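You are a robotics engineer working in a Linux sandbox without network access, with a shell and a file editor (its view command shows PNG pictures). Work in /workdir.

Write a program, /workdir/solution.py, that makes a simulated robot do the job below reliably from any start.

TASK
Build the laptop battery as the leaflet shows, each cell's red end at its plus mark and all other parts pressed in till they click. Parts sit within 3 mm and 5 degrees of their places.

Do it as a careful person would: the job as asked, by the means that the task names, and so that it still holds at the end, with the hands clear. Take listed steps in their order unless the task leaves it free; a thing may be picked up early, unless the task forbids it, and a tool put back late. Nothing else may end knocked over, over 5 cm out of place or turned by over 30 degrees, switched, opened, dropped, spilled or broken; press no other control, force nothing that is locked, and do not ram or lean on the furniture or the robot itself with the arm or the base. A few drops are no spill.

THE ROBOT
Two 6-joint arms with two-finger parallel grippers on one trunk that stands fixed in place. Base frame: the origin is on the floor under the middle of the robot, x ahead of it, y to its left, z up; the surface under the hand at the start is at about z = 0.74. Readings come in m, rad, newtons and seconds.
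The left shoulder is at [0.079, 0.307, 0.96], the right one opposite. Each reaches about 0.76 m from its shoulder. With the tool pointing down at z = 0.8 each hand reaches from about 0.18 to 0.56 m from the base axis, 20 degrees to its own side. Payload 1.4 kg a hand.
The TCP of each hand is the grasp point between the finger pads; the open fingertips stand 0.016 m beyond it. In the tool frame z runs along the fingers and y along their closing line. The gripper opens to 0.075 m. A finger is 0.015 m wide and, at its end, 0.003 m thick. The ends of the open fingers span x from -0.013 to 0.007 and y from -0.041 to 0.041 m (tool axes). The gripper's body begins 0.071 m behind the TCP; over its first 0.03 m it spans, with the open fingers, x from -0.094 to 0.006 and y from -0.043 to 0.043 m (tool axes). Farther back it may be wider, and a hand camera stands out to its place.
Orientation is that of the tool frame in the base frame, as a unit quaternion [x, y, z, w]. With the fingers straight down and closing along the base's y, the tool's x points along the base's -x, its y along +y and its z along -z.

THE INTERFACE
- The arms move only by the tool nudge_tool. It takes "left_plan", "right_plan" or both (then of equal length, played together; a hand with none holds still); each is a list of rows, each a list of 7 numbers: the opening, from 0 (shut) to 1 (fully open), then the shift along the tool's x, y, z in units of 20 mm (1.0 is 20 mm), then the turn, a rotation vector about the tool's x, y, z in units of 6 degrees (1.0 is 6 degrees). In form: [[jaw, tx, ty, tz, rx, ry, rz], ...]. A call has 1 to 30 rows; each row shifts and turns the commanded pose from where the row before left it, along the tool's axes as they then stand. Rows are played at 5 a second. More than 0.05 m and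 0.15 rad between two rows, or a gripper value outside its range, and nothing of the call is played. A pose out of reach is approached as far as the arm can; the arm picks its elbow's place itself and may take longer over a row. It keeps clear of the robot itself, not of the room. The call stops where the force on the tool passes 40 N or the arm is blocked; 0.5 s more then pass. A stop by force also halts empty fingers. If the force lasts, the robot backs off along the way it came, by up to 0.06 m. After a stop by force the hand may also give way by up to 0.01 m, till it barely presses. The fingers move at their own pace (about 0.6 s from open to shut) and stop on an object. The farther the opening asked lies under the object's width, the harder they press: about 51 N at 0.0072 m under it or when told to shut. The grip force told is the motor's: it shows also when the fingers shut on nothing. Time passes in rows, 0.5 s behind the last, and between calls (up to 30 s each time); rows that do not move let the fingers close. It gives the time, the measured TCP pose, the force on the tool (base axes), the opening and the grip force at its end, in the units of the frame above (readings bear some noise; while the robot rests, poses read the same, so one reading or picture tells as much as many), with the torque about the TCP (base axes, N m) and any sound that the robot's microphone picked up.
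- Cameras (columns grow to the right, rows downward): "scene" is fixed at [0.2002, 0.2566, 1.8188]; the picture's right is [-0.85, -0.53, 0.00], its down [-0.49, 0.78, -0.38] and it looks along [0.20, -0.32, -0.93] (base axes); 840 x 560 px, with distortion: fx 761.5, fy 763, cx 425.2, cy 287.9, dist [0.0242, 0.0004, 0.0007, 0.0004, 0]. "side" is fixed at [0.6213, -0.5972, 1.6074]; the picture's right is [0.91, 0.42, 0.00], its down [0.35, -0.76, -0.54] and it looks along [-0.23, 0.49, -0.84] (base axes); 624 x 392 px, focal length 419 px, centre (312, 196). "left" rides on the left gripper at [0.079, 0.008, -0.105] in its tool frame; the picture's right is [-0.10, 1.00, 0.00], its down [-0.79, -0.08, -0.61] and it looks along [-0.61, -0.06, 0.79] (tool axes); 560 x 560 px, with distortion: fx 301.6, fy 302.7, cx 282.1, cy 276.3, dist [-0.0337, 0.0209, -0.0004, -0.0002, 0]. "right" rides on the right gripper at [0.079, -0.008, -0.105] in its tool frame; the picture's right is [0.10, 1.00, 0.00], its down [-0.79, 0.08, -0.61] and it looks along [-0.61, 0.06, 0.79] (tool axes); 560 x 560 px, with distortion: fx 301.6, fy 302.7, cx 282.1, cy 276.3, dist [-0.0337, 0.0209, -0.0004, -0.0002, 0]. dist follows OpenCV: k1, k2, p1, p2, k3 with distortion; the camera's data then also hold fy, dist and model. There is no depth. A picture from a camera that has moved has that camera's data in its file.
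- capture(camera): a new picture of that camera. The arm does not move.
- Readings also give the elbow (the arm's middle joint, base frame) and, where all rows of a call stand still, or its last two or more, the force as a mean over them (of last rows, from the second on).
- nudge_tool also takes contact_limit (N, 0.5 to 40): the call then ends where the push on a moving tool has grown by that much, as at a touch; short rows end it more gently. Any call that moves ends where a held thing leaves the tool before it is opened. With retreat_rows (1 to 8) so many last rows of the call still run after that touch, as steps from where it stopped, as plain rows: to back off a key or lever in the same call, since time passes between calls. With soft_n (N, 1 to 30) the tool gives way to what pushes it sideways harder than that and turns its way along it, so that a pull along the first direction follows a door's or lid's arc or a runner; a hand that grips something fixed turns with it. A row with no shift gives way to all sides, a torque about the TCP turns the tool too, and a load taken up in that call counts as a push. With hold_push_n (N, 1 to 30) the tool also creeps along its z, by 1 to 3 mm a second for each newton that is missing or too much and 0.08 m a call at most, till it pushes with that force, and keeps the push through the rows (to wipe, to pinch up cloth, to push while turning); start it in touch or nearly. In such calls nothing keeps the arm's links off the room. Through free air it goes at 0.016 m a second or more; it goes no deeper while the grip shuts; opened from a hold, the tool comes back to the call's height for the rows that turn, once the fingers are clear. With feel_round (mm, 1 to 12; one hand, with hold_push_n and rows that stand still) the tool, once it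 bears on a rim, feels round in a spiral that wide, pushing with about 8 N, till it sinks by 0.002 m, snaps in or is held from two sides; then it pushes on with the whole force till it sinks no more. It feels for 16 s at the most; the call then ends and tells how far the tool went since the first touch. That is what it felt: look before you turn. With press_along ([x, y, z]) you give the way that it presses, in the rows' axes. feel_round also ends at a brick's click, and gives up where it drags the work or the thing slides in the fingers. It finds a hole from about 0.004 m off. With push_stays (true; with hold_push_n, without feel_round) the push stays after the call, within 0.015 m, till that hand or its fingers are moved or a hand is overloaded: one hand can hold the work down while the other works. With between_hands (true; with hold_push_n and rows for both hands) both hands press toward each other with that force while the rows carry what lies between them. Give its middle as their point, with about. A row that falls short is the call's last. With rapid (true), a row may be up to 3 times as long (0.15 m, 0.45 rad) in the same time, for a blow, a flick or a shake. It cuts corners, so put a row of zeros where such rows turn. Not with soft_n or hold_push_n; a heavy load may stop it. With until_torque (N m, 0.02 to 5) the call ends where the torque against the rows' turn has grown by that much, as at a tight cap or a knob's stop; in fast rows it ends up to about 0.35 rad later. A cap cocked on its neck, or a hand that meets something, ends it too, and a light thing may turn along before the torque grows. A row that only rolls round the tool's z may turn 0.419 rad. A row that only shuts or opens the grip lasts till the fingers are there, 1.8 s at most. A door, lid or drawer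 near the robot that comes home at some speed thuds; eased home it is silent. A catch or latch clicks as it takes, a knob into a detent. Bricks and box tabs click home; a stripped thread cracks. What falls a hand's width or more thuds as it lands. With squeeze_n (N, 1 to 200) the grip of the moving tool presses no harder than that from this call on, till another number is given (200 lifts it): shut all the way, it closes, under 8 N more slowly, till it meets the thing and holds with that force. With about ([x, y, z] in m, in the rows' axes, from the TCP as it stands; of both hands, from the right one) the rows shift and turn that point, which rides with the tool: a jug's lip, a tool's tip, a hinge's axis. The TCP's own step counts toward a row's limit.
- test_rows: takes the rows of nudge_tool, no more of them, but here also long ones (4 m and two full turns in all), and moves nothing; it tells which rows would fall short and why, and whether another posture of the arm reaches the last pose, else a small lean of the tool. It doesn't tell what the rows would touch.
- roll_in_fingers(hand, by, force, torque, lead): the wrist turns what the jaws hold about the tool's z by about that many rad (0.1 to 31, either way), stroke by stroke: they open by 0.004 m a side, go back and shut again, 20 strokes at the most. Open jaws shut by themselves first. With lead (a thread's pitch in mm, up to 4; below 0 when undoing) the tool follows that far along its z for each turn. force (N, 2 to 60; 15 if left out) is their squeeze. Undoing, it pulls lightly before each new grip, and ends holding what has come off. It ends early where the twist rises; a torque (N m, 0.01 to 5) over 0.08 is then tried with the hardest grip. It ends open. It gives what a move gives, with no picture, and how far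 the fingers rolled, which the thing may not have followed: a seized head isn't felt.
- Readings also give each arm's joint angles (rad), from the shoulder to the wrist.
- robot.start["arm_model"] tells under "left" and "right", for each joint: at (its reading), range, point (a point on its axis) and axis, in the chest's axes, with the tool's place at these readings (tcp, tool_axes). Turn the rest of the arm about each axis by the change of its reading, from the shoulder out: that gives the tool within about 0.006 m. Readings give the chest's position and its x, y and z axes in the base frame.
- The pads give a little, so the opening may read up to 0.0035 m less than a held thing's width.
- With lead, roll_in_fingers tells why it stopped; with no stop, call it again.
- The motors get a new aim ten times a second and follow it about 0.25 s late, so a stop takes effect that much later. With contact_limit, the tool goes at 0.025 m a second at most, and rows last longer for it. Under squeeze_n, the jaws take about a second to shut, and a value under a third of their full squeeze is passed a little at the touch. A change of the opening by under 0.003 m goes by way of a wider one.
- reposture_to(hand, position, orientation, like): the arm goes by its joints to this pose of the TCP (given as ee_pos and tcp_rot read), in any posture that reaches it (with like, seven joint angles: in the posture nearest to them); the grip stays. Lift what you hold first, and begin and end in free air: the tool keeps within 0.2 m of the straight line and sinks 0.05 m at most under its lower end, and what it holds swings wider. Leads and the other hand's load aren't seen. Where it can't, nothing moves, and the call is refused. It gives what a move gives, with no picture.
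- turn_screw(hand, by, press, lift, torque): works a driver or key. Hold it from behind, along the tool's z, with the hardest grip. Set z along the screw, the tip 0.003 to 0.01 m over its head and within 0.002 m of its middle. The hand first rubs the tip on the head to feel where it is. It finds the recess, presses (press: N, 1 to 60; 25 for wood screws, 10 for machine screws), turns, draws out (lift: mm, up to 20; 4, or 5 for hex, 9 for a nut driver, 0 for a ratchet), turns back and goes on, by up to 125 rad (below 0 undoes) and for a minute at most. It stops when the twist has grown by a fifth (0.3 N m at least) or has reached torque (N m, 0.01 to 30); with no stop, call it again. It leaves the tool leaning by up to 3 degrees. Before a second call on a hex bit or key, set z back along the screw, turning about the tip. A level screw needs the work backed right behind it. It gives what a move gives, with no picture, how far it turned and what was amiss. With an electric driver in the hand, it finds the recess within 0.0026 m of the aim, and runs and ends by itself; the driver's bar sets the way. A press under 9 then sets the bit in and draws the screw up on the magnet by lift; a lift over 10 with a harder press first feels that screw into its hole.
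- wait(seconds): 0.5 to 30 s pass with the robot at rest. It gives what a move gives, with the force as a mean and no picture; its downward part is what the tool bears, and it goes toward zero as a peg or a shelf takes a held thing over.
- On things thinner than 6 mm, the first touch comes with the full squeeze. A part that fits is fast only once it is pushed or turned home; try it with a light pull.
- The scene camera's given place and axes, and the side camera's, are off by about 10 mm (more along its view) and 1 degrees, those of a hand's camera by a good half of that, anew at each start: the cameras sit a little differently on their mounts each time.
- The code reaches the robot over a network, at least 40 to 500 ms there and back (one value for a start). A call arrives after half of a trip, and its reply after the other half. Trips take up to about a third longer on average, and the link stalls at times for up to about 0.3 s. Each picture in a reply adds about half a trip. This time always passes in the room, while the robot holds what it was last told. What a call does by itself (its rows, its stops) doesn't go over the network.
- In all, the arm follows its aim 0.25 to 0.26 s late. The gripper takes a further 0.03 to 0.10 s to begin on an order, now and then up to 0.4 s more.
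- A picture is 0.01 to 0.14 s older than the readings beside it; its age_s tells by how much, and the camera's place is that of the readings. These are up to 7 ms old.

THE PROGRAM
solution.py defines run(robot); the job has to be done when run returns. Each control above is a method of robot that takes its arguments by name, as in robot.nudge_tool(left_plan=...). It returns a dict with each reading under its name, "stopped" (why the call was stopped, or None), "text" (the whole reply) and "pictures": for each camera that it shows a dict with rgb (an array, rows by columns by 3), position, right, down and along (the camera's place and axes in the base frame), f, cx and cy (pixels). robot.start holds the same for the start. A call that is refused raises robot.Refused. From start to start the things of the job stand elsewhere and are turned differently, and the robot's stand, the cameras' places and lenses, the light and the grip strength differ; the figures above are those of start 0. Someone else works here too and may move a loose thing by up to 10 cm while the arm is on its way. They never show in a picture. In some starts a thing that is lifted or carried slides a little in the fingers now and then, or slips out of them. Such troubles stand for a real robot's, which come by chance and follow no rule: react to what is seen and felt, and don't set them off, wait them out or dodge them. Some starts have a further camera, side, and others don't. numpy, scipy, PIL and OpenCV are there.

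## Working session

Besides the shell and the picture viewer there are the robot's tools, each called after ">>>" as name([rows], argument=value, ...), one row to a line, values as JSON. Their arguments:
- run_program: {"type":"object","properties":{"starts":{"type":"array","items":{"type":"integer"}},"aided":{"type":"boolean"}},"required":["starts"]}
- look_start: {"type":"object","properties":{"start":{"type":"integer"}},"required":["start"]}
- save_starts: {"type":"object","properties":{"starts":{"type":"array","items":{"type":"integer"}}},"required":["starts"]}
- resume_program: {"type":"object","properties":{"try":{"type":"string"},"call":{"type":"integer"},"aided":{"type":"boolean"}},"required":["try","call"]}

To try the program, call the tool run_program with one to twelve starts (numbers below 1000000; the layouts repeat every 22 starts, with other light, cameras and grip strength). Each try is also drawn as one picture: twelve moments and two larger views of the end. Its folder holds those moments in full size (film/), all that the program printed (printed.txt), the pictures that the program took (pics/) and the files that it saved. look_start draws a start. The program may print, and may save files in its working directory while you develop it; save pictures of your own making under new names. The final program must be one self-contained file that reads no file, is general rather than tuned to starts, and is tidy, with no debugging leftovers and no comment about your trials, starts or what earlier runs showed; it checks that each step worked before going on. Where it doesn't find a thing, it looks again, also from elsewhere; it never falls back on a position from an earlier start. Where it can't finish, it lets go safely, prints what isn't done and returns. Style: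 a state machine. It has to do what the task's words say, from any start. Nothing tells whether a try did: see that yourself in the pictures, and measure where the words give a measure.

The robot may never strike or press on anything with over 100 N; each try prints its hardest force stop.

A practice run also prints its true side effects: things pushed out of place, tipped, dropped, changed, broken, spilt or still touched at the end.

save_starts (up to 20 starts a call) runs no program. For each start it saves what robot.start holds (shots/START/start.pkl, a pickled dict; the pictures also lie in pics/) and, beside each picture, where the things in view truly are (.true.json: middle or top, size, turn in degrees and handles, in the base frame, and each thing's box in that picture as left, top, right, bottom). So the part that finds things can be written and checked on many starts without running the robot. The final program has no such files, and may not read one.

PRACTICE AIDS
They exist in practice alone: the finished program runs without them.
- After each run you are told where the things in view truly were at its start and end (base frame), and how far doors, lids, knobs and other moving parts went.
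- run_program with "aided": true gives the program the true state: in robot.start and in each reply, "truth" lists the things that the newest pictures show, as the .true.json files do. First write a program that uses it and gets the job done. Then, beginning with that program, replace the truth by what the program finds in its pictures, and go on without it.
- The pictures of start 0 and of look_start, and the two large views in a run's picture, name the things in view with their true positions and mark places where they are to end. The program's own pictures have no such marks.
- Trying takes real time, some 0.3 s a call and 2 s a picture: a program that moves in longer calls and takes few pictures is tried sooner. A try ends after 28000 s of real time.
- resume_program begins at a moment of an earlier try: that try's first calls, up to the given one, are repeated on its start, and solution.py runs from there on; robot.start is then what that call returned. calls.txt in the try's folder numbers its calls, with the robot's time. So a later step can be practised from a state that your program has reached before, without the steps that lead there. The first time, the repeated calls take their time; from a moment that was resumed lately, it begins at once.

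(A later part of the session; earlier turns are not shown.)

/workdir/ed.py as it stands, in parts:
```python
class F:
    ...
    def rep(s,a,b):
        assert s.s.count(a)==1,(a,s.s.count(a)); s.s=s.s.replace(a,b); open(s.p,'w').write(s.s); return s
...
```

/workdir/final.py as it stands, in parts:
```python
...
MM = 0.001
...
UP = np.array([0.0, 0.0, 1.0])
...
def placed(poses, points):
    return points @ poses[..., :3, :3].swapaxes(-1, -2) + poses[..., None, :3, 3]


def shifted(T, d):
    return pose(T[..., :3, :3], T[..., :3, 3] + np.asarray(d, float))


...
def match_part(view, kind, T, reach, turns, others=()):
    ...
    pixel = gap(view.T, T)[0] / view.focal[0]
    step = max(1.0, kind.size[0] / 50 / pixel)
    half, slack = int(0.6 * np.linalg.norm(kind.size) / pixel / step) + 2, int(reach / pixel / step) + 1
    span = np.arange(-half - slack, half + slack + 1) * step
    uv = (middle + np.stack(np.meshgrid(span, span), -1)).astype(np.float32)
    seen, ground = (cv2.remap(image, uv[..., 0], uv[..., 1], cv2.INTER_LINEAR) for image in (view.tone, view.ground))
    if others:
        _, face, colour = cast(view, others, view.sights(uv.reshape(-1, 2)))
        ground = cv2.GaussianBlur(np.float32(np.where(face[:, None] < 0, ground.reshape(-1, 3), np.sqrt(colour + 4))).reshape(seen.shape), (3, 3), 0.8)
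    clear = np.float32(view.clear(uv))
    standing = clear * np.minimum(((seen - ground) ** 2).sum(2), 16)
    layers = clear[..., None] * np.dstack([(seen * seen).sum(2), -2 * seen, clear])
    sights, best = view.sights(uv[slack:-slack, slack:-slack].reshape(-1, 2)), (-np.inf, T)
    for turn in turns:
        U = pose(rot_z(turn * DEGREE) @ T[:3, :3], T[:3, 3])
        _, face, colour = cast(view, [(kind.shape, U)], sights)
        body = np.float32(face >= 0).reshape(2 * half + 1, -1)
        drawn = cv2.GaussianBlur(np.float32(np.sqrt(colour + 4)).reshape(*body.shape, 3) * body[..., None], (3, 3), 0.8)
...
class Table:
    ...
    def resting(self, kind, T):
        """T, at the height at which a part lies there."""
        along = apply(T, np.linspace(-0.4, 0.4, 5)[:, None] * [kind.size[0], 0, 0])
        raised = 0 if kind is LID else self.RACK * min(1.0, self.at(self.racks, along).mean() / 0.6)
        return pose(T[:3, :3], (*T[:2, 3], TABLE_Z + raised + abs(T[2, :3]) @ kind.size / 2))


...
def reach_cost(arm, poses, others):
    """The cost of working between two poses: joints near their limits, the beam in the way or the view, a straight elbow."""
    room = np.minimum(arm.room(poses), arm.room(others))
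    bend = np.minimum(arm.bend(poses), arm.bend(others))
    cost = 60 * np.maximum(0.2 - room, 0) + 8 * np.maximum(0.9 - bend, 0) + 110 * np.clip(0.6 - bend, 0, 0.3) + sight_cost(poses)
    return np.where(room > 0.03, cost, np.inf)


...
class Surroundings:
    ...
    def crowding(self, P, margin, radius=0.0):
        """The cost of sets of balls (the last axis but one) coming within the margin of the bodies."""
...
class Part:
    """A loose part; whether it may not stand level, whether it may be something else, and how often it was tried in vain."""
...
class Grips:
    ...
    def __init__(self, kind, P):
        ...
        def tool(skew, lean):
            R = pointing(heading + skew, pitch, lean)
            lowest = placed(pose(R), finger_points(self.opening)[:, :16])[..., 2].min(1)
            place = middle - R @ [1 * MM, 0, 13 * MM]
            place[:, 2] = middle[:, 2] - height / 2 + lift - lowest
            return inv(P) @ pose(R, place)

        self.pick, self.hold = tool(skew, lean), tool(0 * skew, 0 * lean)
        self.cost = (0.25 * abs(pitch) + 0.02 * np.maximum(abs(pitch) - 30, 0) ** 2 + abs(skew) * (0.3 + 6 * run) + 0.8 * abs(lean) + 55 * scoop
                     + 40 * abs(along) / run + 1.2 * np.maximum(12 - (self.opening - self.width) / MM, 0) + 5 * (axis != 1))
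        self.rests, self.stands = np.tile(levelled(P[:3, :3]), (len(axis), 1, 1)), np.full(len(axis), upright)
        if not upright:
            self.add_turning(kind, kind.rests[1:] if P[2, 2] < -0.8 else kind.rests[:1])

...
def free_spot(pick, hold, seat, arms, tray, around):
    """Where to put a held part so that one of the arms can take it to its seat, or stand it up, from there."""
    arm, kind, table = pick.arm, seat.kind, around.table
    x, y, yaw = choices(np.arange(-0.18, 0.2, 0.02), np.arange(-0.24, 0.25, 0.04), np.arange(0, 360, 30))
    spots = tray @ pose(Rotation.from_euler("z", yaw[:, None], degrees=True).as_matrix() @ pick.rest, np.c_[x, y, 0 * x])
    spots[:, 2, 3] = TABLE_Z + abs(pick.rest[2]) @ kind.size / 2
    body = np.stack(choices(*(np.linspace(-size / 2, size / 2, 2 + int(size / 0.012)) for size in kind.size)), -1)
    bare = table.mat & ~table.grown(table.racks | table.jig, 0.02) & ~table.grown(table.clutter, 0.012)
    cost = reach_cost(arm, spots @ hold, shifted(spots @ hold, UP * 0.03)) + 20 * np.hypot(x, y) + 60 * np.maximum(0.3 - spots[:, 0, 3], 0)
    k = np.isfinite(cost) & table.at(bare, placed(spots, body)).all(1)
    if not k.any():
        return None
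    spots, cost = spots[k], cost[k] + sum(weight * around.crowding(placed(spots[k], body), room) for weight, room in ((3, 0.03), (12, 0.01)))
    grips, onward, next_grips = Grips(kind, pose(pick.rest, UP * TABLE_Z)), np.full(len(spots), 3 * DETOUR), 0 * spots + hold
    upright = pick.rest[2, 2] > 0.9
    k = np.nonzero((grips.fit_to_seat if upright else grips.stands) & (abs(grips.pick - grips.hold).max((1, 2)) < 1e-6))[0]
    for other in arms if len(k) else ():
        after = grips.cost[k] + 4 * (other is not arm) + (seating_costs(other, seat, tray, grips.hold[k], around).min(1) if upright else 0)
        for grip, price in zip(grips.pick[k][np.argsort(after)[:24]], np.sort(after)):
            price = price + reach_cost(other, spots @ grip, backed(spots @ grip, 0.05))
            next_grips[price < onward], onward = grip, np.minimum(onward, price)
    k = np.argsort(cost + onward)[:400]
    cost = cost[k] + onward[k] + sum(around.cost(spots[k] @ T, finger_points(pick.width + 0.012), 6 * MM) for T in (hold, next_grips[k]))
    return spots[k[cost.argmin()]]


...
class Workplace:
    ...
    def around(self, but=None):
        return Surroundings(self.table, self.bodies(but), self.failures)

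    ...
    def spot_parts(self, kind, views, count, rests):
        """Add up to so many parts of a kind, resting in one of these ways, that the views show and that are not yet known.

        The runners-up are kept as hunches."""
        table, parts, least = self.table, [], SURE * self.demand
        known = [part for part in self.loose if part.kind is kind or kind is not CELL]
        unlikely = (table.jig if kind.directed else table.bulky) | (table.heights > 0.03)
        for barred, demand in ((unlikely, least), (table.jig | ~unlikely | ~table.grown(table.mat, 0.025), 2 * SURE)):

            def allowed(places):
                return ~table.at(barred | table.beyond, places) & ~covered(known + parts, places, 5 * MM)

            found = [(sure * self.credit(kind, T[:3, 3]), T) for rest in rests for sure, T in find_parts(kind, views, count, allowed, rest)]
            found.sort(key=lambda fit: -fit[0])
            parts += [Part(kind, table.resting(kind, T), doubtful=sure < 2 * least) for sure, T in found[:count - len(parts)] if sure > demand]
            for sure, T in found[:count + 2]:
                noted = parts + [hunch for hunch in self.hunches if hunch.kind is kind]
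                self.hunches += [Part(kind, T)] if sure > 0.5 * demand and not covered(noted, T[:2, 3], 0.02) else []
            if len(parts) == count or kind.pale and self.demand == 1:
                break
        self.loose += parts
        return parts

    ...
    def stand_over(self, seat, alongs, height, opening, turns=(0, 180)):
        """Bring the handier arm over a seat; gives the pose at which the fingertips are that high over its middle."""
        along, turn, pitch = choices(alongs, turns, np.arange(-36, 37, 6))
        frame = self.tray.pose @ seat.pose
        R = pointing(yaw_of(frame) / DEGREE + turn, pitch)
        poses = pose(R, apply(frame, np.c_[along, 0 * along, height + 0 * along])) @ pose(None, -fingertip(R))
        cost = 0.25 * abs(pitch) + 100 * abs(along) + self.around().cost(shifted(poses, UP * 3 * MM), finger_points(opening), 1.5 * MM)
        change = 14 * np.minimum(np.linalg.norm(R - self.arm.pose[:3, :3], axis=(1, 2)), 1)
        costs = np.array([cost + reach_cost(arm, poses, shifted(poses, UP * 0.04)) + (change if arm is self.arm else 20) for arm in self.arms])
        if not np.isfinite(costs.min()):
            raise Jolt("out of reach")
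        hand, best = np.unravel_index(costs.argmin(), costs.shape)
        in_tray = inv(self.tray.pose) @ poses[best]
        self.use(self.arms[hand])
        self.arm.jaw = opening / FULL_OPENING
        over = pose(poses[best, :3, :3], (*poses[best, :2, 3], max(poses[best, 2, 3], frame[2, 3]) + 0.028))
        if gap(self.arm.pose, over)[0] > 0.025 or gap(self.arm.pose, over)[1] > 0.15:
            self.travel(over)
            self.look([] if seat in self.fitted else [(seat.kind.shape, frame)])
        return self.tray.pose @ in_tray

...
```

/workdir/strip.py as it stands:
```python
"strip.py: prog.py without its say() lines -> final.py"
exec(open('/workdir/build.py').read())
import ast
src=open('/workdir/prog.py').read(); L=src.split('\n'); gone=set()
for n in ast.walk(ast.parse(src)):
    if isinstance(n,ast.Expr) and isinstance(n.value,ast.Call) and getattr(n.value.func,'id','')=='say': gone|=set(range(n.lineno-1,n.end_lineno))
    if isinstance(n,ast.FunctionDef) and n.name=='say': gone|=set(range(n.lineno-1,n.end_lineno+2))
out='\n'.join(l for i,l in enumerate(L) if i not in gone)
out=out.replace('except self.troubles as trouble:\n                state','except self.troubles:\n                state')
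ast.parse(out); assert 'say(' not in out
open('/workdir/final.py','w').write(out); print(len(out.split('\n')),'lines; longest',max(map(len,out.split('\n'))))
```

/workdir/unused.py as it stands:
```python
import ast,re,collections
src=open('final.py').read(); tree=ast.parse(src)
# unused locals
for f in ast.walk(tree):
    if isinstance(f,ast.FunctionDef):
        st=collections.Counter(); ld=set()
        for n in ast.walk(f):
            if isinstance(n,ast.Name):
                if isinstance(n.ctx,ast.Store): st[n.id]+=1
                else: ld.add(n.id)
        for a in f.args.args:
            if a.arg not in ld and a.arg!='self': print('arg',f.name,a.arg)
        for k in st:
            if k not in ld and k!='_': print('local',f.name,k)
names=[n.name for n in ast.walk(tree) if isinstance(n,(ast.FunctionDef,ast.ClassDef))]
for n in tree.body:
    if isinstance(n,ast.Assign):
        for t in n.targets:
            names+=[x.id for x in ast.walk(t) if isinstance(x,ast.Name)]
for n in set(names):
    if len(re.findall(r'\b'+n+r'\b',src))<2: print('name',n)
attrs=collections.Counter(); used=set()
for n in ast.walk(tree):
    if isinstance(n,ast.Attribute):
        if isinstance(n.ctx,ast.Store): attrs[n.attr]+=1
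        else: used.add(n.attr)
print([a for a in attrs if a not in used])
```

```bash
cd /workdir && python - <<'E'
from ed import F
F('f_see').rep("""        ground = cv2.GaussianBlur(np.float32(np.where(face[:, None] < 0, ground.reshape(-1, 3), np.sqrt(colour + 4))).reshape(seen.shape), (3, 3), 0.8)
""","""        ground = np.where(face[:, None] < 0, ground.reshape(-1, 3), np.sqrt(colour + 4))
        ground = cv2.GaussianBlur(np.float32(ground).reshape(seen.shape), (3, 3), 0.8)
""")
k=F('k_plan')
k.rep("""        self.cost = (0.25 * abs(pitch) + 0.02 * np.maximum(abs(pitch) - 30, 0) ** 2 + abs(skew) * (0.3 + 6 * run) + 0.8 * abs(lean) + 55 * scoop
                     + 40 * abs(along) / run + 1.2 * np.maximum(12 - (self.opening - self.width) / MM, 0) + 5 * (axis != 1))
""","""        self.cost = (0.25 * abs(pitch) + 0.02 * np.maximum(abs(pitch) - 30, 0) ** 2 + abs(skew) * (0.3 + 6 * run)
                     + 0.8 * abs(lean) + 55 * scoop + 40 * abs(along) / run
                     + 1.2 * np.maximum(12 - (self.opening - self.width) / MM, 0) + 5 * (axis != 1))
""")
k.rep("""    spots, cost = spots[k], cost[k] + sum(weight * around.crowding(placed(spots[k], body), room) for weight, room in ((3, 0.03), (12, 0.01)))
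""","""    spots = spots[k]
    cost = cost[k] + sum(weight * around.crowding(placed(spots, body), room) for weight, room in ((3, 0.03), (12, 0.01)))
""")
j=F('m_job')
j.rep("""            parts += [Part(kind, table.resting(kind, T), doubtful=sure < 2 * least) for sure, T in found[:count - len(parts)] if sure > demand]
""","""            parts += [Part(kind, table.resting(kind, T), doubtful=sure < 2 * least)
                      for sure, T in found[:count - len(parts)] if sure > demand]
""")
j.rep("""        costs = np.array([cost + reach_cost(arm, poses, shifted(poses, UP * 0.04)) + (change if arm is self.arm else 20) for arm in self.arms])
""","""        costs = np.array([cost + reach_cost(arm, poses, shifted(poses, UP * 0.04)) + (change if arm is self.arm else 20)
                          for arm in self.arms])
""")
s=open('strip.py').read()
s=s.replace("ast.parse(out); assert","""out=out.replace('        self.force = np.zeros(3)\\n','').replace('self.opening, self.force = reply[self.hand + "_opening"], np.array(reply[self.hand + "_force"])','self.opening = reply[self.hand + "_opening"]')
assert '.force' not in out
ast.parse(out); assert""")
open('strip.py','w').write(s)
E
python strip.py; python unused.py; sed -n 110,260p src/h_arm.py; cp final.py solution.py; cp final.py final_054.py; python -c "import solution; print(solution.run)"
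```

```text
2462 lines; longest 140
[]
        """T, drawn toward the arm's base as far as it must be to leave the elbow so much bent and the joints that much room."""
        inward, distances = unit((self.kin.base - T[:3, 3]) * [1, 1, 0]), np.arange(0, 0.12, 0.005)
        poses = shifted(T, distances[:, None] * inward)
        return poses[(np.minimum(np.minimum(self.room(poses) - room, self.bend(poses) - bend), 0) - 0.3 * distances).argmax()]

    def _take(self, q):
        self.side = np.clip(self.side + (q - self.q) / 0.003, -1, 1)
        self.q = q

    def _read(self, reply):
        """Take in a reply; place, orientation and joint angles together give finer angles than each alone."""
        q = np.array(reply[self.hand + "_joint angles"])[Kinematics.JOINTS]
        T = self.kin.forward(q)
        turn = Rotation.from_quat(reply[self.hand + "_tcp_rot"]).as_matrix() @ T[:3, :3].T
        weights = 1 / np.array([0.04 * MM] * 3 + [0.0007] * 3)
        J = self.kin.jacobian(q) * weights[:, None]
        miss = np.r_[reply[self.hand + "_ee_pos"] - T[:3, 3], rotvec(turn)] * weights
        self._take(q + np.linalg.solve(J.T @ J + np.eye(6) / 0.0004 ** 2, J.T @ miss))
        self.opening, self.force = reply[self.hand + "_opening"], np.array(reply[self.hand + "_force"])
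        self.ear.hear(reply)

    def look(self):
        reply = self.robot.capture(camera=self.hand)
        self.ear.hear(reply)
        view = View(reply["pictures"][self.hand], self.balance)
        self._take(self.kin.inverse(view.told @ inv(self.told_mount)))
        view.T, view.hidden = self.pose @ self.mount, gripper_mask(view, self.mount, self.opening)
        return view

    def _rows_to(self, aim):
        """Rows from the present command to these joint angles; the straighter the elbow, the shorter they are."""
        start, goal, rows = self.command, self.kin.forward(aim), []
        distance, angle = gap(start, goal)
        elbows = self.kin.solve(start)[2], aim[2]
        bend = max(min(elbows) - self.kin.straight, 0.15)
        count = math.ceil(max(distance / min(0.045, 0.06 * bend), angle / 0.14, abs(elbows[1] - elbows[0]) / (0.16 * bend), 0.5))
        for k in range(count):
            T = blend(start, goal, (k + 1) / count)
            T[:3, 3] = np.round(T[:3, 3], 4)
            step = untwist(inv(self.command) @ T)
            rows.append([self.jaw] + (step[:3] / 0.02).tolist() + (step[3:] / (6 * DEGREE)).tolist())
            self.command = T
        self.friction.travel(distance)
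        return rows

    def _send(self, rows, **options):
        """Play rows; false if they were cut short by the arm's reach, or because a thing that was let go stayed behind."""
        for first in range(0, len(rows), 30):
            reply = self.robot.nudge_tool(**{self.hand + "_plan": rows[first:first + 30]}, **options)
            self._read(reply)
            if reply["stopped"] or "out of reach" in reply["text"]:
                self.let_be()
                if not reply["stopped"] or self.jaw > 0 and "left the tool" in reply["stopped"]:
                    return False
                raise Jolt(reply["stopped"])
        return True

    def let_be(self):
        """Set the command to where the tool is."""
        T = self.kin.forward(self.q)
        T[:3, 3] = np.round(T[:3, 3], 4)
        self._read(self.robot.reposture_to(hand=self.hand, position=T[:3, 3].tolist(),
                                           orientation=Rotation.from_matrix(T[:3, :3]).as_quat().tolist()))
        self.command, self.way = T, np.zeros(6)

    def play(self, goals, pushes=None):
        """Pass through these joint readings, leading each joint by its friction; pushes are forces to exert there.

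        False if the arm ends far from the last of them."""
        start, at, rows = self.q, self.q, []
        drawn, turned = np.zeros(6), self.q
        for k, q in enumerate(goals):
            moves = abs(q - at) > 0.0007
            turned = np.where(moves & (np.sign(q - at) != drawn), at, turned)
            drawn, at = np.where(moves, np.sign(q - at), drawn), np.where(moves, q, at)
            self.way = np.where(drawn != 0, drawn, 0.6 * self.way)
            aim = q + self.friction.lead(q, self.way)
            if pushes is not None:
                aim += self.kin.jacobian(q)[:3].T @ pushes[k] / self.STIFFNESS
            rows += self._rows_to(np.clip(aim, self.kin.low + 0.01, self.kin.high - 0.01))
        if not self._send(rows + [[self.jaw] + [0.0] * 6] * (1 + (abs(goals[-1] - start).max() > 0.15))):
            return False
        distance, angle = gap(self.kin.forward(self.q), self.kin.forward(goals[-1]))
        if distance > 0.02 or angle > 0.08:
            say("  astray", distance * 1e3, angle * 57.3, self.q[2])
            self.let_be()
            return False
        if pushes is None:
            self.friction.learn(self.q, self.kin.inverse(self.command), drawn * ((self.q - turned) * drawn > 0.002))
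        return True

    def joints(self, poses):
        """The joint readings along a way of true poses."""
        if self.room(np.array(poses)).min() < -0.04:
            raise Jolt("out of reach")
        q, side, out = self.q, self.side, []
        for T in poses:
            side = np.clip(side + (self.calibration.readings(T, side) - q) / 0.003, -1, 1)
            q = self.calibration.readings(T, side)
            out.append(q)
        return out

    def line(self, T, step=0.008, push=None):
        """A straight move that eases out; with push, it ends exerting that force and may meet things."""
        for _ in range(2):
            start = self.pose
            distance, angle = gap(start, T)
            count = math.ceil(max(distance / step, angle / 0.08)) + 1
            shares = [min(1.0, (k + 1) / max(count - 0.6, 1)) for k in range(count)]
            pushes = None if push is None else [np.zeros(3)] * (count - 1) + [np.asarray(push, float)]
            if self.play(self.joints([blend(start, T, s) for s in shares]), pushes) or push is not None:
                return
        raise Jolt("the arm does not get to its goal")

    def swing(self, T, step=0.035):
        """A move by the joints that eases in and out."""
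        goal = self.joints([T])[0]
        distance, angle = gap(self.pose, T)
        count = math.ceil(max(distance / step, angle / 0.12, abs(goal - self.q).max() / 0.12)) + 2
        speeds = np.minimum(np.minimum(np.arange(1, count + 1) / 2, np.arange(count, 0, -1) ** 2 / 6), 1)
        if not self.play([self.q + s * (goal - self.q) for s in np.cumsum(speeds) / speeds.sum()]):
            self.line(T, 0.015)

    def settle(self, T, allowed, point=(0.0, 0.0, TIP), tries=4):
        """Bring a point of the tool to its place at T, within the allowed shifts and turns (base axes).

        The wrist alone is finer than the whole arm, so it is used where it will do."""
        for attempt in range(tries + 1):
            now = self.pose
            miss = np.r_[apply(T, point) - apply(now, point), rotvec(T[:3, :3] @ now[:3, :3].T)] / allowed
            if abs(miss).max() < 1 or attempt == tries:
                return abs(miss).max() < 1
            J = carry(pose(None, now[:3, 3] - apply(now, point))) @ self.kin.jacobian(self.q) / allowed[:, None]
            step = np.r_[np.zeros(3), np.linalg.lstsq(J[:, 3:], miss, rcond=None)[0]]
            if abs(miss - J @ step).max() > 0.9:
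                step = np.linalg.solve(J, miss)
            self.play([self.q + step])

    def relax(self):
        """Take the strain off the joints, so that the tool stays put when it is freed."""
        self.way = np.zeros(6)
        self.play([self.q], [np.zeros(3)])

    def set_opening(self, opening, squeeze=200):
        self.jaw = float(np.clip(opening / FULL_OPENING, 0, 1))
        for _ in range(2):
            if self._send([[self.jaw] + [0.0] * 6] * 2, squeeze_n=squeeze):
                return
<function run at 0x7fbcf5cb9940>
```

>>> run_program(starts=[110,111,112,113,114,115,116,117,118,119,120,121], aided=false)

```text
start 110: the program ran to its end; ended at 1443 s after 918 calls; force stops 0; side effects: none; picture: runs/054_start110/film.png
truly, at the start (base frame, m): green cell middle [0.304, 0.064, 0.749], turned 171.0 degrees; green cell middle [0.314, -0.044, 0.749], turned -85.0 degrees; green cell middle [0.434, 0.125, 0.753], turned -90.0 degrees; green cell middle [0.476, 0.125, 0.753], turned -90.0 degrees; green cell middle [0.518, 0.125, 0.753], turned -90.0 degrees; green cell middle [0.683, 0.191, 0.749], turned 89.0 degrees; orange contact plate middle [0.373, -0.202, 0.749], turned 42.0 degrees; orange contact plate middle [0.392, -0.037, 0.749], turned 162.0 degrees; orange contact plate middle [0.542, -0.192, 0.749], turned 68.0 degrees; orange contact plate middle [0.317, -0.175, 0.749], turned 106.0 degrees; green protection board middle [0.506, -0.289, 0.748], turned 63.0 degrees; white connector block middle [0.528, -0.008, 0.749], turned -97.0 degrees; blue charge gauge middle [0.392, -0.277, 0.748], turned -4.0 degrees; yellow heat sensor middle [0.507, 0.188, 0.748], turned -55.0 degrees; black battery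 lid middle [0.594, -0.05, 0.749], turned -87.0 degrees; red locking tab middle [0.287, -0.219, 0.748], turned 129.0 degrees
truly, at the end (base frame, m): green cell middle [0.445, -0.172, 0.758], turned -90.0 degrees; green cell middle [0.467, -0.172, 0.758], turned -90.0 degrees; green cell middle [0.444, -0.1, 0.758], turned -90.0 degrees; green cell middle [0.466, -0.1, 0.758], turned -90.0 degrees; green cell middle [0.466, -0.029, 0.758], turned -90.0 degrees; green cell middle [0.444, -0.029, 0.758], turned -90.0 degrees; orange contact plate middle [0.455, -0.136, 0.758], turned -90.0 degrees; orange contact plate middle [0.455, -0.065, 0.758], turned 90.0 degrees; orange contact plate middle [0.455, 0.007, 0.758], turned 90.0 degrees; orange contact plate middle [0.455, -0.208, 0.758], turned 90.0 degrees; green protection board middle [0.482, -0.037, 0.757], turned 90.0 degrees; white connector block middle [0.482, -0.107, 0.758], turned -90.0 degrees; blue charge gauge middle [0.482, -0.153, 0.758], turned 90.0 degrees; yellow heat sensor middle [0.482, -0.191, 0.758], turned -90.0 degrees; black battery lid middle [0.461, -0.1, 0.765], turned -90.0 degrees; red locking tab middle [0.46, -0.226, 0.757], turned 90.0 degrees
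The battery is built.

start 111: the program ran to its end; ended at 2586 s after 1308 calls; force stops 0; side effects: none; picture: runs/054_start111/film.png
truly, at the start (base frame, m): green cell middle [0.25, 0.07, 0.749], turned -178.0 degrees; green cell middle [0.268, 0.245, 0.749], turned -125.0 degrees; green cell middle [0.331, 0.218, 0.752], turned -84.0 degrees; green cell middle [0.376, 0.175, 0.753], turned -90.0 degrees; green cell middle [0.418, 0.175, 0.753], turned -90.0 degrees; green cell middle [0.531, 0.207, 0.749], turned -29.0 degrees; orange contact plate middle [0.536, -0.22, 0.749], turned 80.0 degrees; orange contact plate middle [0.336, -0.25, 0.749], turned 94.0 degrees; orange contact plate middle [0.284, -0.215, 0.749], turned 114.0 degrees; orange contact plate middle [0.417, -0.335, 0.749], turned -51.0 degrees; green protection board middle [0.202, -0.145, 0.748], turned 53.0 degrees; white connector block middle [0.357, -0.295, 0.749], turned -8.0 degrees; blue charge gauge middle [0.276, 0.032, 0.748], turned 155.0 degrees; yellow heat sensor middle [0.293, -0.172, 0.748], turned -6.0 degrees; black battery lid middle [0.519, -0.016, 0.749], turned -84.0 degrees; red locking tab middle [0.283, -0.277, 0.748], turned -39.0 degrees
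truly, at the end (base frame, m): green cell middle [0.366, -0.121, 0.758], turned -90.0 degrees; green cell middle [0.367, 0.021, 0.758], turned -90.0 degrees; green cell middle [0.344, -0.121, 0.758], turned -90.0 degrees; green cell middle [0.366, -0.05, 0.758], turned -90.0 degrees; green cell middle [0.345, -0.05, 0.758], turned -90.0 degrees; green cell middle [0.345, 0.022, 0.758], turned -90.0 degrees; orange contact plate middle [0.356, 0.057, 0.758], turned 89.0 degrees; orange contact plate middle [0.355, -0.086, 0.758], turned 89.0 degrees; orange contact plate middle [0.355, -0.014, 0.758], turned 90.0 degrees; orange contact plate middle [0.355, -0.157, 0.758], turned -90.0 degrees; green protection board middle [0.382, 0.014, 0.757], turned 90.0 degrees; white connector block middle [0.382, -0.056, 0.758], turned 90.0 degrees; blue charge gauge middle [0.382, -0.102, 0.758], turned -91.0 degrees; yellow heat sensor middle [0.382, -0.14, 0.758], turned 90.0 degrees; black battery lid middle [0.361, -0.05, 0.765], turned -90.0 degrees; red locking tab middle [0.361, 0.075, 0.757], turned 90.0 degrees
The battery is built.

start 112: the program ran to its end; ended at 2241 s after 1321 calls; force stops 0; side effects: none; picture: runs/054_start112/film.png
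truly, at the start (base frame, m): green cell middle [0.251, 0.184, 0.749], turned -176.0 degrees; green cell middle [0.298, 0.257, 0.753], turned -75.0 degrees; green cell middle [0.364, 0.33, 0.749], turned 180.0 degrees; green cell middle [0.428, 0.185, 0.753], turned 119.0 degrees; green cell middle [0.544, 0.179, 0.749], turned 174.0 degrees; green cell middle [0.613, 0.24, 0.749], turned 138.0 degrees; orange contact plate middle [0.539, -0.177, 0.753], turned -76.0 degrees; orange contact plate middle [0.416, -0.23, 0.749], turned 74.0 degrees; orange contact plate middle [0.31, -0.042, 0.749], turned -10.0 degrees; orange contact plate middle [0.338, -0.144, 0.749], turned 159.0 degrees; green protection board middle [0.3, 0.106, 0.748], turned -47.0 degrees; white connector block middle [0.257, -0.063, 0.749], turned 170.0 degrees; blue charge gauge middle [0.242, 0.081, 0.748], turned 101.0 degrees; yellow heat sensor middle [0.382, 0.157, 0.748], turned 158.0 degrees; black battery lid middle [0.57, 0.021, 0.749], turned -89.0 degrees; red locking tab middle [0.261, -0.117, 0.748], turned 97.0 degrees
truly, at the end (base frame, m): green cell middle [0.415, 0.071, 0.758], turned -90.0 degrees; green cell middle [0.415, -0.072, 0.758], turned -90.0 degrees; green cell middle [0.394, 0.07, 0.758], turned -90.0 degrees; green cell middle [0.393, -0.073, 0.758], turned -90.0 degrees; green cell middle [0.415, -0.001, 0.758], turned -90.0 degrees; green cell middle [0.393, -0.001, 0.758], turned -90.0 degrees; orange contact plate middle [0.405, 0.107, 0.758], turned -90.0 degrees; orange contact plate middle [0.404, 0.035, 0.758], turned 89.0 degrees; orange contact plate middle [0.404, -0.036, 0.758], turned -90.0 degrees; orange contact plate middle [0.404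, -0.108, 0.758], turned 90.0 degrees; green protection board middle [0.431, 0.063, 0.757], turned -90.0 degrees; white connector block middle [0.431, -0.007, 0.758], turned 90.0 degrees; blue charge gauge middle [0.431, -0.053, 0.758], turned 90.0 degrees; yellow heat sensor middle [0.431, -0.091, 0.758], turned 90.0 degrees; black battery lid middle [0.409, -0.001, 0.765], turned -90.0 degrees; red locking tab middle [0.41, 0.125, 0.757], turned 90.0 degrees
The battery is built.

start 113: the program ran to its end; ended at 1938 s after 1213 calls; force stops 0; side effects: none; picture: runs/054_start113/film.png
truly, at the start (base frame, m): green cell middle [0.245, 0.287, 0.749], turned 41.0 degrees; green cell middle [0.32, 0.327, 0.751], turned 88.0 degrees; green cell middle [0.384, 0.275, 0.753], turned -90.0 degrees; green cell middle [0.426, 0.275, 0.753], turned -90.0 degrees; green cell middle [0.468, 0.275, 0.753], turned -90.0 degrees; green cell middle [0.579, 0.242, 0.749], turned 26.0 degrees; orange contact plate middle [0.461, 0.011, 0.749], turned 159.0 degrees; orange contact plate middle [0.345, 0.029, 0.749], turned 161.0 degrees; orange contact plate middle [0.614, 0.145, 0.749], turned 138.0 degrees; orange contact plate middle [0.426, -0.139, 0.749], turned -21.0 degrees; green protection board middle [0.367, -0.209, 0.748], turned 10.0 degrees; white connector block middle [0.31, -0.016, 0.749], turned 101.0 degrees; blue charge gauge middle [0.257, -0.23, 0.748], turned 24.0 degrees; yellow heat sensor middle [0.325, 0.168, 0.748], turned 85.0 degrees; black battery lid middle [0.53, 0.071, 0.749], turned -86.0 degrees; red locking tab middle [0.25, -0.05, 0.748], turned -7.0 degrees
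truly, at the end (base frame, m): green cell middle [0.393, 0.122, 0.758], turned -90.0 degrees; green cell middle [0.415, 0.122, 0.758], turned -90.0 degrees; green cell middle [0.416, 0.05, 0.758], turned -89.0 degrees; green cell middle [0.417, -0.021, 0.758], turned -90.0 degrees; green cell middle [0.394, -0.021, 0.758], turned -90.0 degrees; green cell middle [0.394, 0.05, 0.758], turned -90.0 degrees; orange contact plate middle [0.405, 0.085, 0.758], turned 91.0 degrees; orange contact plate middle [0.406, -0.058, 0.758], turned 92.0 degrees; orange contact plate middle [0.404, 0.157, 0.758], turned -90.0 degrees; orange contact plate middle [0.405, 0.014, 0.758], turned -90.0 degrees; green protection board middle [0.431, 0.114, 0.757], turned 90.0 degrees; white connector block middle [0.432, 0.044, 0.758], turned 91.0 degrees; blue charge gauge middle [0.432, -0.002, 0.758], turned 90.0 degrees; yellow heat sensor middle [0.432, -0.04, 0.758], turned 90.0 degrees; black battery lid middle [0.41, 0.05, 0.765], turned -90.0 degrees; red locking tab middle [0.411, -0.076, 0.757], turned -89.0 degrees
The battery is built.

start 114: the program ran to its end; ended at 1538 s after 1049 calls; force stops 0; side effects: none; picture: runs/054_start114/film.png
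truly, at the start (base frame, m): green cell middle [0.293, 0.191, 0.749], turned 108.0 degrees; green cell middle [0.298, 0.079, 0.749], turned 76.0 degrees; green cell middle [0.434, 0.15, 0.753], turned -90.0 degrees; green cell middle [0.469, 0.133, 0.753], turned 90.0 degrees; green cell middle [0.518, 0.175, 0.753], turned -90.0 degrees; green cell middle [0.668, 0.162, 0.749], turned 47.0 degrees; orange contact plate middle [0.312, -0.085, 0.749], turned 68.0 degrees; orange contact plate middle [0.3, -0.214, 0.749], turned 70.0 degrees; orange contact plate middle [0.488, -0.322, 0.749], turned -128.0 degrees; orange contact plate middle [0.41, -0.258, 0.749], turned -97.0 degrees; green protection board middle [0.39, -0.011, 0.748], turned -99.0 degrees; white connector block middle [0.35, 0.082, 0.749], turned 112.0 degrees; blue charge gauge middle [0.356, 0.029, 0.748], turned 61.0 degrees; yellow heat sensor middle [0.368, -0.163, 0.748], turned -6.0 degrees; black battery lid middle [0.601, -0.013, 0.749], turned -88.0 degrees; red locking tab middle [0.289, -0.046, 0.748], turned 88.0 degrees
truly, at the end (base frame, m): green cell middle [0.466, 0.022, 0.758], turned -90.0 degrees; green cell middle [0.465, -0.121, 0.758], turned -90.0 degrees; green cell middle [0.444, -0.122, 0.758], turned -90.0 degrees; green cell middle [0.444, -0.05, 0.758], turned -90.0 degrees; green cell middle [0.466, -0.049, 0.758], turned -90.0 degrees; green cell middle [0.444, 0.022, 0.758], turned -90.0 degrees; orange contact plate middle [0.455, -0.014, 0.758], turned 91.0 degrees; orange contact plate middle [0.455, -0.157, 0.758], turned 90.0 degrees; orange contact plate middle [0.455, 0.057, 0.758], turned -90.0 degrees; orange contact plate middle [0.455, -0.086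, 0.758], turned -89.0 degrees; green protection board middle [0.482, 0.014, 0.757], turned -90.0 degrees; white connector block middle [0.482, -0.056, 0.758], turned 90.0 degrees; blue charge gauge middle [0.482, -0.102, 0.758], turned 90.0 degrees; yellow heat sensor middle [0.482, -0.14, 0.758], turned 90.0 degrees; black battery lid middle [0.46, -0.05, 0.765], turned -90.0 degrees; red locking tab middle [0.46, -0.176, 0.757], turned -90.0 degrees
The battery is built.

start 115: the program ran to its end; ended at 1694 s after 1109 calls; force stops 0; side effects: none; picture: runs/054_start115/film.png
truly, at the start (base frame, m): green cell middle [0.374, 0.241, 0.749], turned 39.0 degrees; green cell middle [0.442, 0.175, 0.753], turned -90.0 degrees; green cell middle [0.484, 0.175, 0.753], turned -90.0 degrees; green cell middle [0.526, 0.175, 0.753], turned -90.0 degrees; green cell middle [0.592, 0.144, 0.753], turned -123.0 degrees; green cell middle [0.695, 0.224, 0.749], turned 2.0 degrees; orange contact plate middle [0.551, -0.25, 0.749], turned -176.0 degrees; orange contact plate middle [0.559, -0.303, 0.749], turned -101.0 degrees; orange contact plate middle [0.36, -0.265, 0.749], turned 178.0 degrees; orange contact plate middle [0.695, -0.187, 0.749], turned 179.0 degrees; green protection board middle [0.472, -0.3, 0.748], turned 60.0 degrees; white connector block middle [0.416, -0.014, 0.749], turned 71.0 degrees; blue charge gauge middle [0.715, -0.287, 0.748], turned -21.0 degrees; yellow heat sensor middle [0.325, -0.141, 0.748], turned 105.0 degrees; black battery lid middle [0.63, -0.015, 0.749], turned -90.0 degrees; red locking tab middle [0.572, -0.103, 0.748], turned 152.0 degrees
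truly, at the end (base frame, m): green cell middle [0.494, -0.123, 0.758], turned -90.0 degrees; green cell middle [0.516, -0.051, 0.758], turned -90.0 degrees; green cell middle [0.494, -0.051, 0.758], turned -90.0 degrees; green cell middle [0.515, 0.02, 0.758], turned -90.0 degrees; green cell middle [0.493, 0.02, 0.758], turned -90.0 degrees; orange contact plate middle [0.504, -0.015, 0.758], turned -90.0 degrees; orange contact plate middle [0.505, -0.086, 0.758], turned -90.0 degrees; orange contact plate middle [0.505, -0.158, 0.758], turned 90.0 degrees; orange contact plate middle [0.504, 0.057, 0.758], turned -90.0 degrees; green protection board middle [0.531, 0.013, 0.757], turned 90.0 degrees; white connector block middle [0.531, -0.057, 0.758], turned -90.0 degrees; blue charge gauge middle [0.532, -0.103, 0.758], turned 90.0 degrees; yellow heat sensor middle [0.532, -0.141, 0.758], turned -89.0 degrees; black battery lid middle [0.509, -0.051, 0.765], turned -90.0 degrees; red locking tab middle [0.509, 0.075, 0.757], turned -90.0 degrees; grey rubber foot middle [0.503, 0.041, 0.776], turned 90.0 degrees
The battery is built.

start 116: the program ran to its end; ended at 1173 s after 796 calls; force stops 0; side effects: none; picture: runs/054_start116/film.png
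truly, at the start (base frame, m): green cell middle [0.241, 0.244, 0.749], turned -143.0 degrees; green cell middle [0.289, 0.158, 0.749], turned -112.0 degrees; green cell middle [0.384, 0.275, 0.753], turned -90.0 degrees; green cell middle [0.426, 0.275, 0.753], turned -90.0 degrees; green cell middle [0.468, 0.275, 0.753], turned -90.0 degrees; green cell middle [0.51, 0.275, 0.753], turned -90.0 degrees; orange contact plate middle [0.287, -0.212, 0.749], turned 173.0 degrees; orange contact plate middle [0.335, -0.179, 0.749], turned -73.0 degrees; orange contact plate middle [0.624, -0.155, 0.749], turned 152.0 degrees; orange contact plate middle [0.464, -0.238, 0.749], turned -114.0 degrees; green protection board middle [0.313, -0.002, 0.748], turned -89.0 degrees; white connector block middle [0.492, -0.054, 0.749], turned -30.0 degrees; blue charge gauge middle [0.349, -0.124, 0.748], turned -35.0 degrees; yellow heat sensor middle [0.305, 0.062, 0.748], turned 23.0 degrees; black battery lid middle [0.568, 0.107, 0.749], turned -71.0 degrees; red locking tab middle [0.394, -0.158, 0.748], turned 75.0 degrees
truly, at the end (base frame, m): green cell middle [0.394, 0.121, 0.758], turned -90.0 degrees; green cell middle [0.417, -0.023, 0.758], turned -90.0 degrees; green cell middle [0.394, -0.023, 0.758], turned -90.0 degrees; green cell middle [0.416, 0.121, 0.758], turned -90.0 degrees; green cell middle [0.395, 0.049, 0.758], turned -90.0 degrees; green cell middle [0.416, 0.049, 0.758], turned -90.0 degrees; orange contact plate middle [0.405, 0.014, 0.758], turned -90.0 degrees; orange contact plate middle [0.405, 0.157, 0.758], turned 90.0 degrees; green protection board middle [0.432, 0.113, 0.757], turned -90.0 degrees; white connector block middle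 [0.432, 0.043, 0.758], turned -90.0 degrees; blue charge gauge middle [0.432, -0.003, 0.758], turned -90.0 degrees; yellow heat sensor middle [0.432, -0.041, 0.758], turned 90.0 degrees; black battery lid middle [0.411, 0.049, 0.765], turned -90.0 degrees; red locking tab middle [0.411, -0.076, 0.757], turned 90.0 degrees; grey rubber foot middle [0.404, 0.141, 0.776], turned 90.0 degrees; red locking tab middle [0.41, 0.175, 0.757], turned -90.0 degrees
The battery is built.

start 117: the program ran to its end; ended at 2627 s after 1685 calls; force stops 0; side effects: none; picture: runs/054_start117/film.png
truly, at the start (base frame, m): green cell middle [0.354, 0.132, 0.751], turned -153.0 degrees; green cell middle [0.435, 0.196, 0.749], turned 144.0 degrees; green cell middle [0.484, 0.125, 0.753], turned -90.0 degrees; green cell middle [0.526, 0.125, 0.753], turned -90.0 degrees; green cell middle [0.517, 0.191, 0.749], turned 177.0 degrees; green cell middle [0.568, 0.13, 0.753], turned -90.0 degrees; orange contact plate middle [0.352, -0.346, 0.749], turned 133.0 degrees; orange contact plate middle [0.385, -0.158, 0.749], turned 18.0 degrees; orange contact plate middle [0.448, -0.017, 0.749], turned 151.0 degrees; orange contact plate middle [0.765, -0.336, 0.749], turned 15.0 degrees; green protection board middle [0.344, -0.022, 0.748], turned 88.0 degrees; white connector block middle [0.441, -0.278, 0.749], turned -127.0 degrees; blue charge gauge middle [0.341, -0.277, 0.748], turned 85.0 degrees; yellow heat sensor middle [0.377, 0.073, 0.748], turned 51.0 degrees; black battery lid middle [0.63, -0.065, 0.749], turned -90.0 degrees; red locking tab middle [0.505, -0.306, 0.748], turned 38.0 degrees
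truly, at the end (base frame, m): green cell middle [0.354, 0.132, 0.751], turned -153.0 degrees; green cell middle [0.435, 0.196, 0.749], turned 144.0 degrees; green cell middle [0.484, 0.117, 0.753], turned -90.0 degrees; green cell middle [0.526, 0.125, 0.753], turned -90.0 degrees; green cell middle [0.517, 0.191, 0.749], turned 177.0 degrees; green cell middle [0.568, 0.13, 0.753], turned -90.0 degrees; orange contact plate middle [0.505, -0.136, 0.758], turned 91.0 degrees; orange contact plate middle [0.506, -0.207, 0.758], turned -89.0 degrees; orange contact plate middle [0.505, -0.064, 0.758], turned 90.0 degrees; orange contact plate middle [0.504, 0.007, 0.758], turned -88.0 degrees; green protection board middle [0.406, -0.141, 0.743], turned 114.0 degrees; white connector block middle [0.441, -0.278, 0.749], turned -127.0 degrees; blue charge gauge middle [0.341, -0.277, 0.748], turned 85.0 degrees; yellow heat sensor middle [0.377, 0.073, 0.748], turned 51.0 degrees; black battery lid middle [0.63, -0.065, 0.749], turned -90.0 degrees; red locking tab middle [0.505, -0.306, 0.748], turned 38.0 degrees
Giving up: the protection board would not go in.
Not done: protection board, connector block, charge gauge, heat sensor, cell, cell, cell, cell, cell, cell, lid, locking tab, locking tab, grey pad, grey pad

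start 118: the program ran to its end; ended at 1455 s after 794 calls; force stops 0; side effects: none; picture: runs/054_start118/film.png
truly, at the start (base frame, m): green cell middle [0.267, 0.207, 0.752], turned -6.0 degrees; green cell middle [0.342, 0.225, 0.753], turned -90.0 degrees; green cell middle [0.384, 0.225, 0.753], turned -90.0 degrees; green cell middle [0.426, 0.225, 0.753], turned -90.0 degrees; green cell middle [0.468, 0.225, 0.753], turned -90.0 degrees; green cell middle [0.633, 0.284, 0.749], turned -11.0 degrees; orange contact plate middle [0.561, 0.201, 0.749], turned 42.0 degrees; orange contact plate middle [0.423, -0.216, 0.749], turned -160.0 degrees; orange contact plate middle [0.59, -0.071, 0.749], turned 15.0 degrees; orange contact plate middle [0.341, -0.058, 0.749], turned 11.0 degrees; green protection board middle [0.279, -0.12, 0.748], turned 22.0 degrees; white connector block middle [0.338, -0.257, 0.749], turned 120.0 degrees; blue charge gauge middle [0.603, -0.308, 0.748], turned -2.0 degrees; yellow heat sensor middle [0.595, 0.131, 0.748], turned 116.0 degrees; black battery lid middle [0.53, 0.035, 0.749], turned -90.0 degrees; red locking tab middle [0.466, 0.022, 0.748], turned -160.0 degrees
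truly, at the end (base frame, m): green cell middle [0.415, -0.001, 0.758], turned -90.0 degrees; green cell middle [0.394, -0.001, 0.758], turned -90.0 degrees; green cell middle [0.415, -0.071, 0.758], turned -90.0 degrees; green cell middle [0.394, -0.072, 0.758], turned -90.0 degrees; green cell middle [0.415, 0.071, 0.758], turned -89.0 degrees; green cell middle [0.394, 0.072, 0.758], turned -90.0 degrees; orange contact plate middle [0.404, -0.108, 0.758], turned 90.0 degrees; orange contact plate middle [0.404, 0.107, 0.758], turned 90.0 degrees; orange contact plate middle [0.404, -0.036, 0.758], turned -89.0 degrees; green protection board middle [0.431, 0.064, 0.757], turned -90.0 degrees; white connector block middle [0.431, -0.006, 0.758], turned 91.0 degrees; blue charge gauge middle [0.431, -0.052, 0.758], turned 90.0 degrees; black battery lid middle [0.409, 0.0, 0.765], turned -90.0 degrees; red locking tab middle [0.409, 0.125, 0.757], turned 90.0 degrees; grey rubber foot middle [0.403, -0.092, 0.776], turned 90.0 degrees; red locking tab middle [0.409, -0.126, 0.757], turned -90.0 degrees
The battery is built.

start 119: the program ran to its end; ended at 1395 s after 962 calls; force stops 0; side effects: none; picture: runs/054_start119/film.png
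truly, at the start (base frame, m): green cell middle [0.322, 0.25, 0.749], turned -31.0 degrees; green cell middle [0.257, 0.08, 0.749], turned -79.0 degrees; green cell middle [0.363, 0.244, 0.749], turned 90.0 degrees; green cell middle [0.403, 0.185, 0.753], turned 102.0 degrees; green cell middle [0.468, 0.175, 0.753], turned -90.0 degrees; green cell middle [0.584, 0.21, 0.749], turned -30.0 degrees; orange contact plate middle [0.611, -0.21, 0.749], turned -156.0 degrees; orange contact plate middle [0.37, -0.314, 0.749], turned -16.0 degrees; orange contact plate middle [0.262, -0.243, 0.749], turned 138.0 degrees; orange contact plate middle [0.478, -0.011, 0.749], turned -20.0 degrees; green protection board middle [0.407, -0.283, 0.748], turned -97.0 degrees; white connector block middle [0.337, -0.017, 0.749], turned -167.0 degrees; blue charge gauge middle [0.302, -0.126, 0.748], turned 5.0 degrees; yellow heat sensor middle [0.326, -0.065, 0.748], turned 37.0 degrees; black battery lid middle [0.537, -0.006, 0.749], turned -91.0 degrees; red locking tab middle [0.648, -0.337, 0.748], turned 18.0 degrees
truly, at the end (base frame, m): green cell middle [0.416, 0.021, 0.758], turned -90.0 degrees; green cell middle [0.415, -0.123, 0.758], turned -90.0 degrees; green cell middle [0.394, 0.02, 0.758], turned -90.0 degrees; green cell middle [0.394, -0.05, 0.758], turned -90.0 degrees; green cell middle [0.393, -0.123, 0.758], turned -90.0 degrees; green cell middle [0.416, -0.051, 0.758], turned -90.0 degrees; orange contact plate middle [0.405, 0.057, 0.758], turned 90.0 degrees; orange contact plate middle [0.404, -0.158, 0.758], turned -90.0 degrees; orange contact plate middle [0.405, -0.086, 0.758], turned 90.0 degrees; orange contact plate middle [0.405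, -0.015, 0.758], turned -90.0 degrees; green protection board middle [0.432, 0.013, 0.757], turned 90.0 degrees; white connector block middle [0.431, -0.057, 0.758], turned -90.0 degrees; blue charge gauge middle [0.431, -0.103, 0.758], turned 90.0 degrees; yellow heat sensor middle [0.431, -0.141, 0.758], turned 90.0 degrees; black battery lid middle [0.41, -0.051, 0.765], turned -90.0 degrees; red locking tab middle [0.41, 0.075, 0.757], turned -91.0 degrees
The battery is built.

start 120: the program ran to its end; ended at 1500 s after 887 calls; force stops 0; side effects: none; picture: runs/054_start120/film.png
truly, at the start (base frame, m): green cell middle [0.218, 0.112, 0.749], turned -120.0 degrees; green cell middle [0.283, 0.319, 0.752], turned -107.0 degrees; green cell middle [0.334, 0.275, 0.753], turned -90.0 degrees; green cell middle [0.386, 0.234, 0.752], turned 118.0 degrees; green cell middle [0.521, 0.323, 0.749], turned 15.0 degrees; green cell middle [0.513, 0.251, 0.749], turned 79.0 degrees; orange contact plate middle [0.543, 0.182, 0.749], turned 169.0 degrees; orange contact plate middle [0.234, -0.021, 0.749], turned 119.0 degrees; orange contact plate middle [0.592, -0.181, 0.749], turned -82.0 degrees; orange contact plate middle [0.536, -0.149, 0.749], turned 154.0 degrees; green protection board middle [0.253, -0.091, 0.748], turned 145.0 degrees; white connector block middle [0.211, 0.052, 0.749], turned -158.0 degrees; blue charge gauge middle [0.349, -0.14, 0.748], turned -94.0 degrees; yellow heat sensor middle [0.183, -0.055, 0.748], turned 99.0 degrees; black battery lid middle [0.469, 0.07, 0.749], turned -91.0 degrees; red locking tab middle [0.299, -0.175, 0.748], turned 150.0 degrees
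truly, at the end (base frame, m): green cell middle [0.366, 0.122, 0.758], turned -90.0 degrees; green cell middle [0.366, 0.049, 0.758], turned -90.0 degrees; green cell middle [0.366, -0.021, 0.758], turned -90.0 degrees; green cell middle [0.344, -0.022, 0.758], turned -90.0 degrees; green cell middle [0.344, 0.05, 0.758], turned -90.0 degrees; green cell middle [0.345, 0.121, 0.758], turned -90.0 degrees; orange contact plate middle [0.356, 0.157, 0.758], turned 90.0 degrees; orange contact plate middle [0.354, -0.057, 0.758], turned 90.0 degrees; orange contact plate middle [0.355, 0.086, 0.758], turned -91.0 degrees; orange contact plate middle [0.355, 0.014, 0.758], turned 91.0 degrees; green protection board middle [0.382, 0.114, 0.757], turned 89.0 degrees; white connector block middle [0.382, 0.044, 0.758], turned 89.0 degrees; blue charge gauge middle [0.381, -0.002, 0.758], turned -90.0 degrees; black battery lid middle [0.36, 0.05, 0.765], turned -90.0 degrees; red locking tab middle [0.361, 0.175, 0.757], turned 90.0 degrees; grey rubber foot middle [0.355, 0.142, 0.776], turned -91.0 degrees
The battery is built.

start 121: the program ran to its end; ended at 1534 s after 974 calls; force stops 0; side effects: none; picture: runs/054_start121/film.png
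truly, at the start (base frame, m): green cell middle [0.365, 0.028, 0.749], turned -40.0 degrees; green cell middle [0.436, 0.084, 0.749], turned 122.0 degrees; green cell middle [0.454, 0.194, 0.754], turned -151.0 degrees; green cell middle [0.526, 0.175, 0.753], turned -90.0 degrees; green cell middle [0.568, 0.195, 0.753], turned -90.0 degrees; green cell middle [0.631, 0.209, 0.753], turned 59.0 degrees; orange contact plate middle [0.568, -0.12, 0.749], turned 18.0 degrees; orange contact plate middle [0.415, -0.196, 0.749], turned -17.0 degrees; orange contact plate middle [0.461, -0.267, 0.749], turned -88.0 degrees; orange contact plate middle [0.725, -0.183, 0.749], turned 133.0 degrees; green protection board middle [0.339, 0.231, 0.748], turned -158.0 degrees; white connector block middle [0.421, -0.339, 0.749], turned 168.0 degrees; blue charge gauge middle [0.567, -0.245, 0.748], turned 84.0 degrees; yellow heat sensor middle [0.415, -0.12, 0.748], turned 16.0 degrees; black battery lid middle [0.648, -0.005, 0.749], turned -100.0 degrees; red locking tab middle [0.356, -0.137, 0.748], turned -121.0 degrees
truly, at the end (base frame, m): green cell middle [0.515, -0.122, 0.758], turned -91.0 degrees; green cell middle [0.493, -0.121, 0.758], turned -90.0 degrees; green cell middle [0.516, -0.051, 0.758], turned -90.0 degrees; green cell middle [0.494, -0.051, 0.758], turned -90.0 degrees; green cell middle [0.495, 0.022, 0.758], turned -90.0 degrees; orange contact plate middle [0.505, -0.015, 0.758], turned -90.0 degrees; orange contact plate middle [0.505, -0.086, 0.758], turned -90.0 degrees; orange contact plate middle [0.504, -0.158, 0.758], turned -90.0 degrees; orange contact plate middle [0.506, 0.057, 0.758], turned 90.0 degrees; green protection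 board middle [0.532, 0.013, 0.757], turned -90.0 degrees; white connector block middle [0.532, -0.057, 0.758], turned -91.0 degrees; blue charge gauge middle [0.531, -0.103, 0.758], turned 90.0 degrees; yellow heat sensor middle [0.531, -0.141, 0.758], turned -90.0 degrees; black battery lid middle [0.51, -0.05, 0.765], turned -90.0 degrees; red locking tab middle [0.509, -0.176, 0.757], turned 90.0 degrees; grey rubber foot middle [0.505, 0.042, 0.776], turned 89.0 degrees
The battery is built.
```

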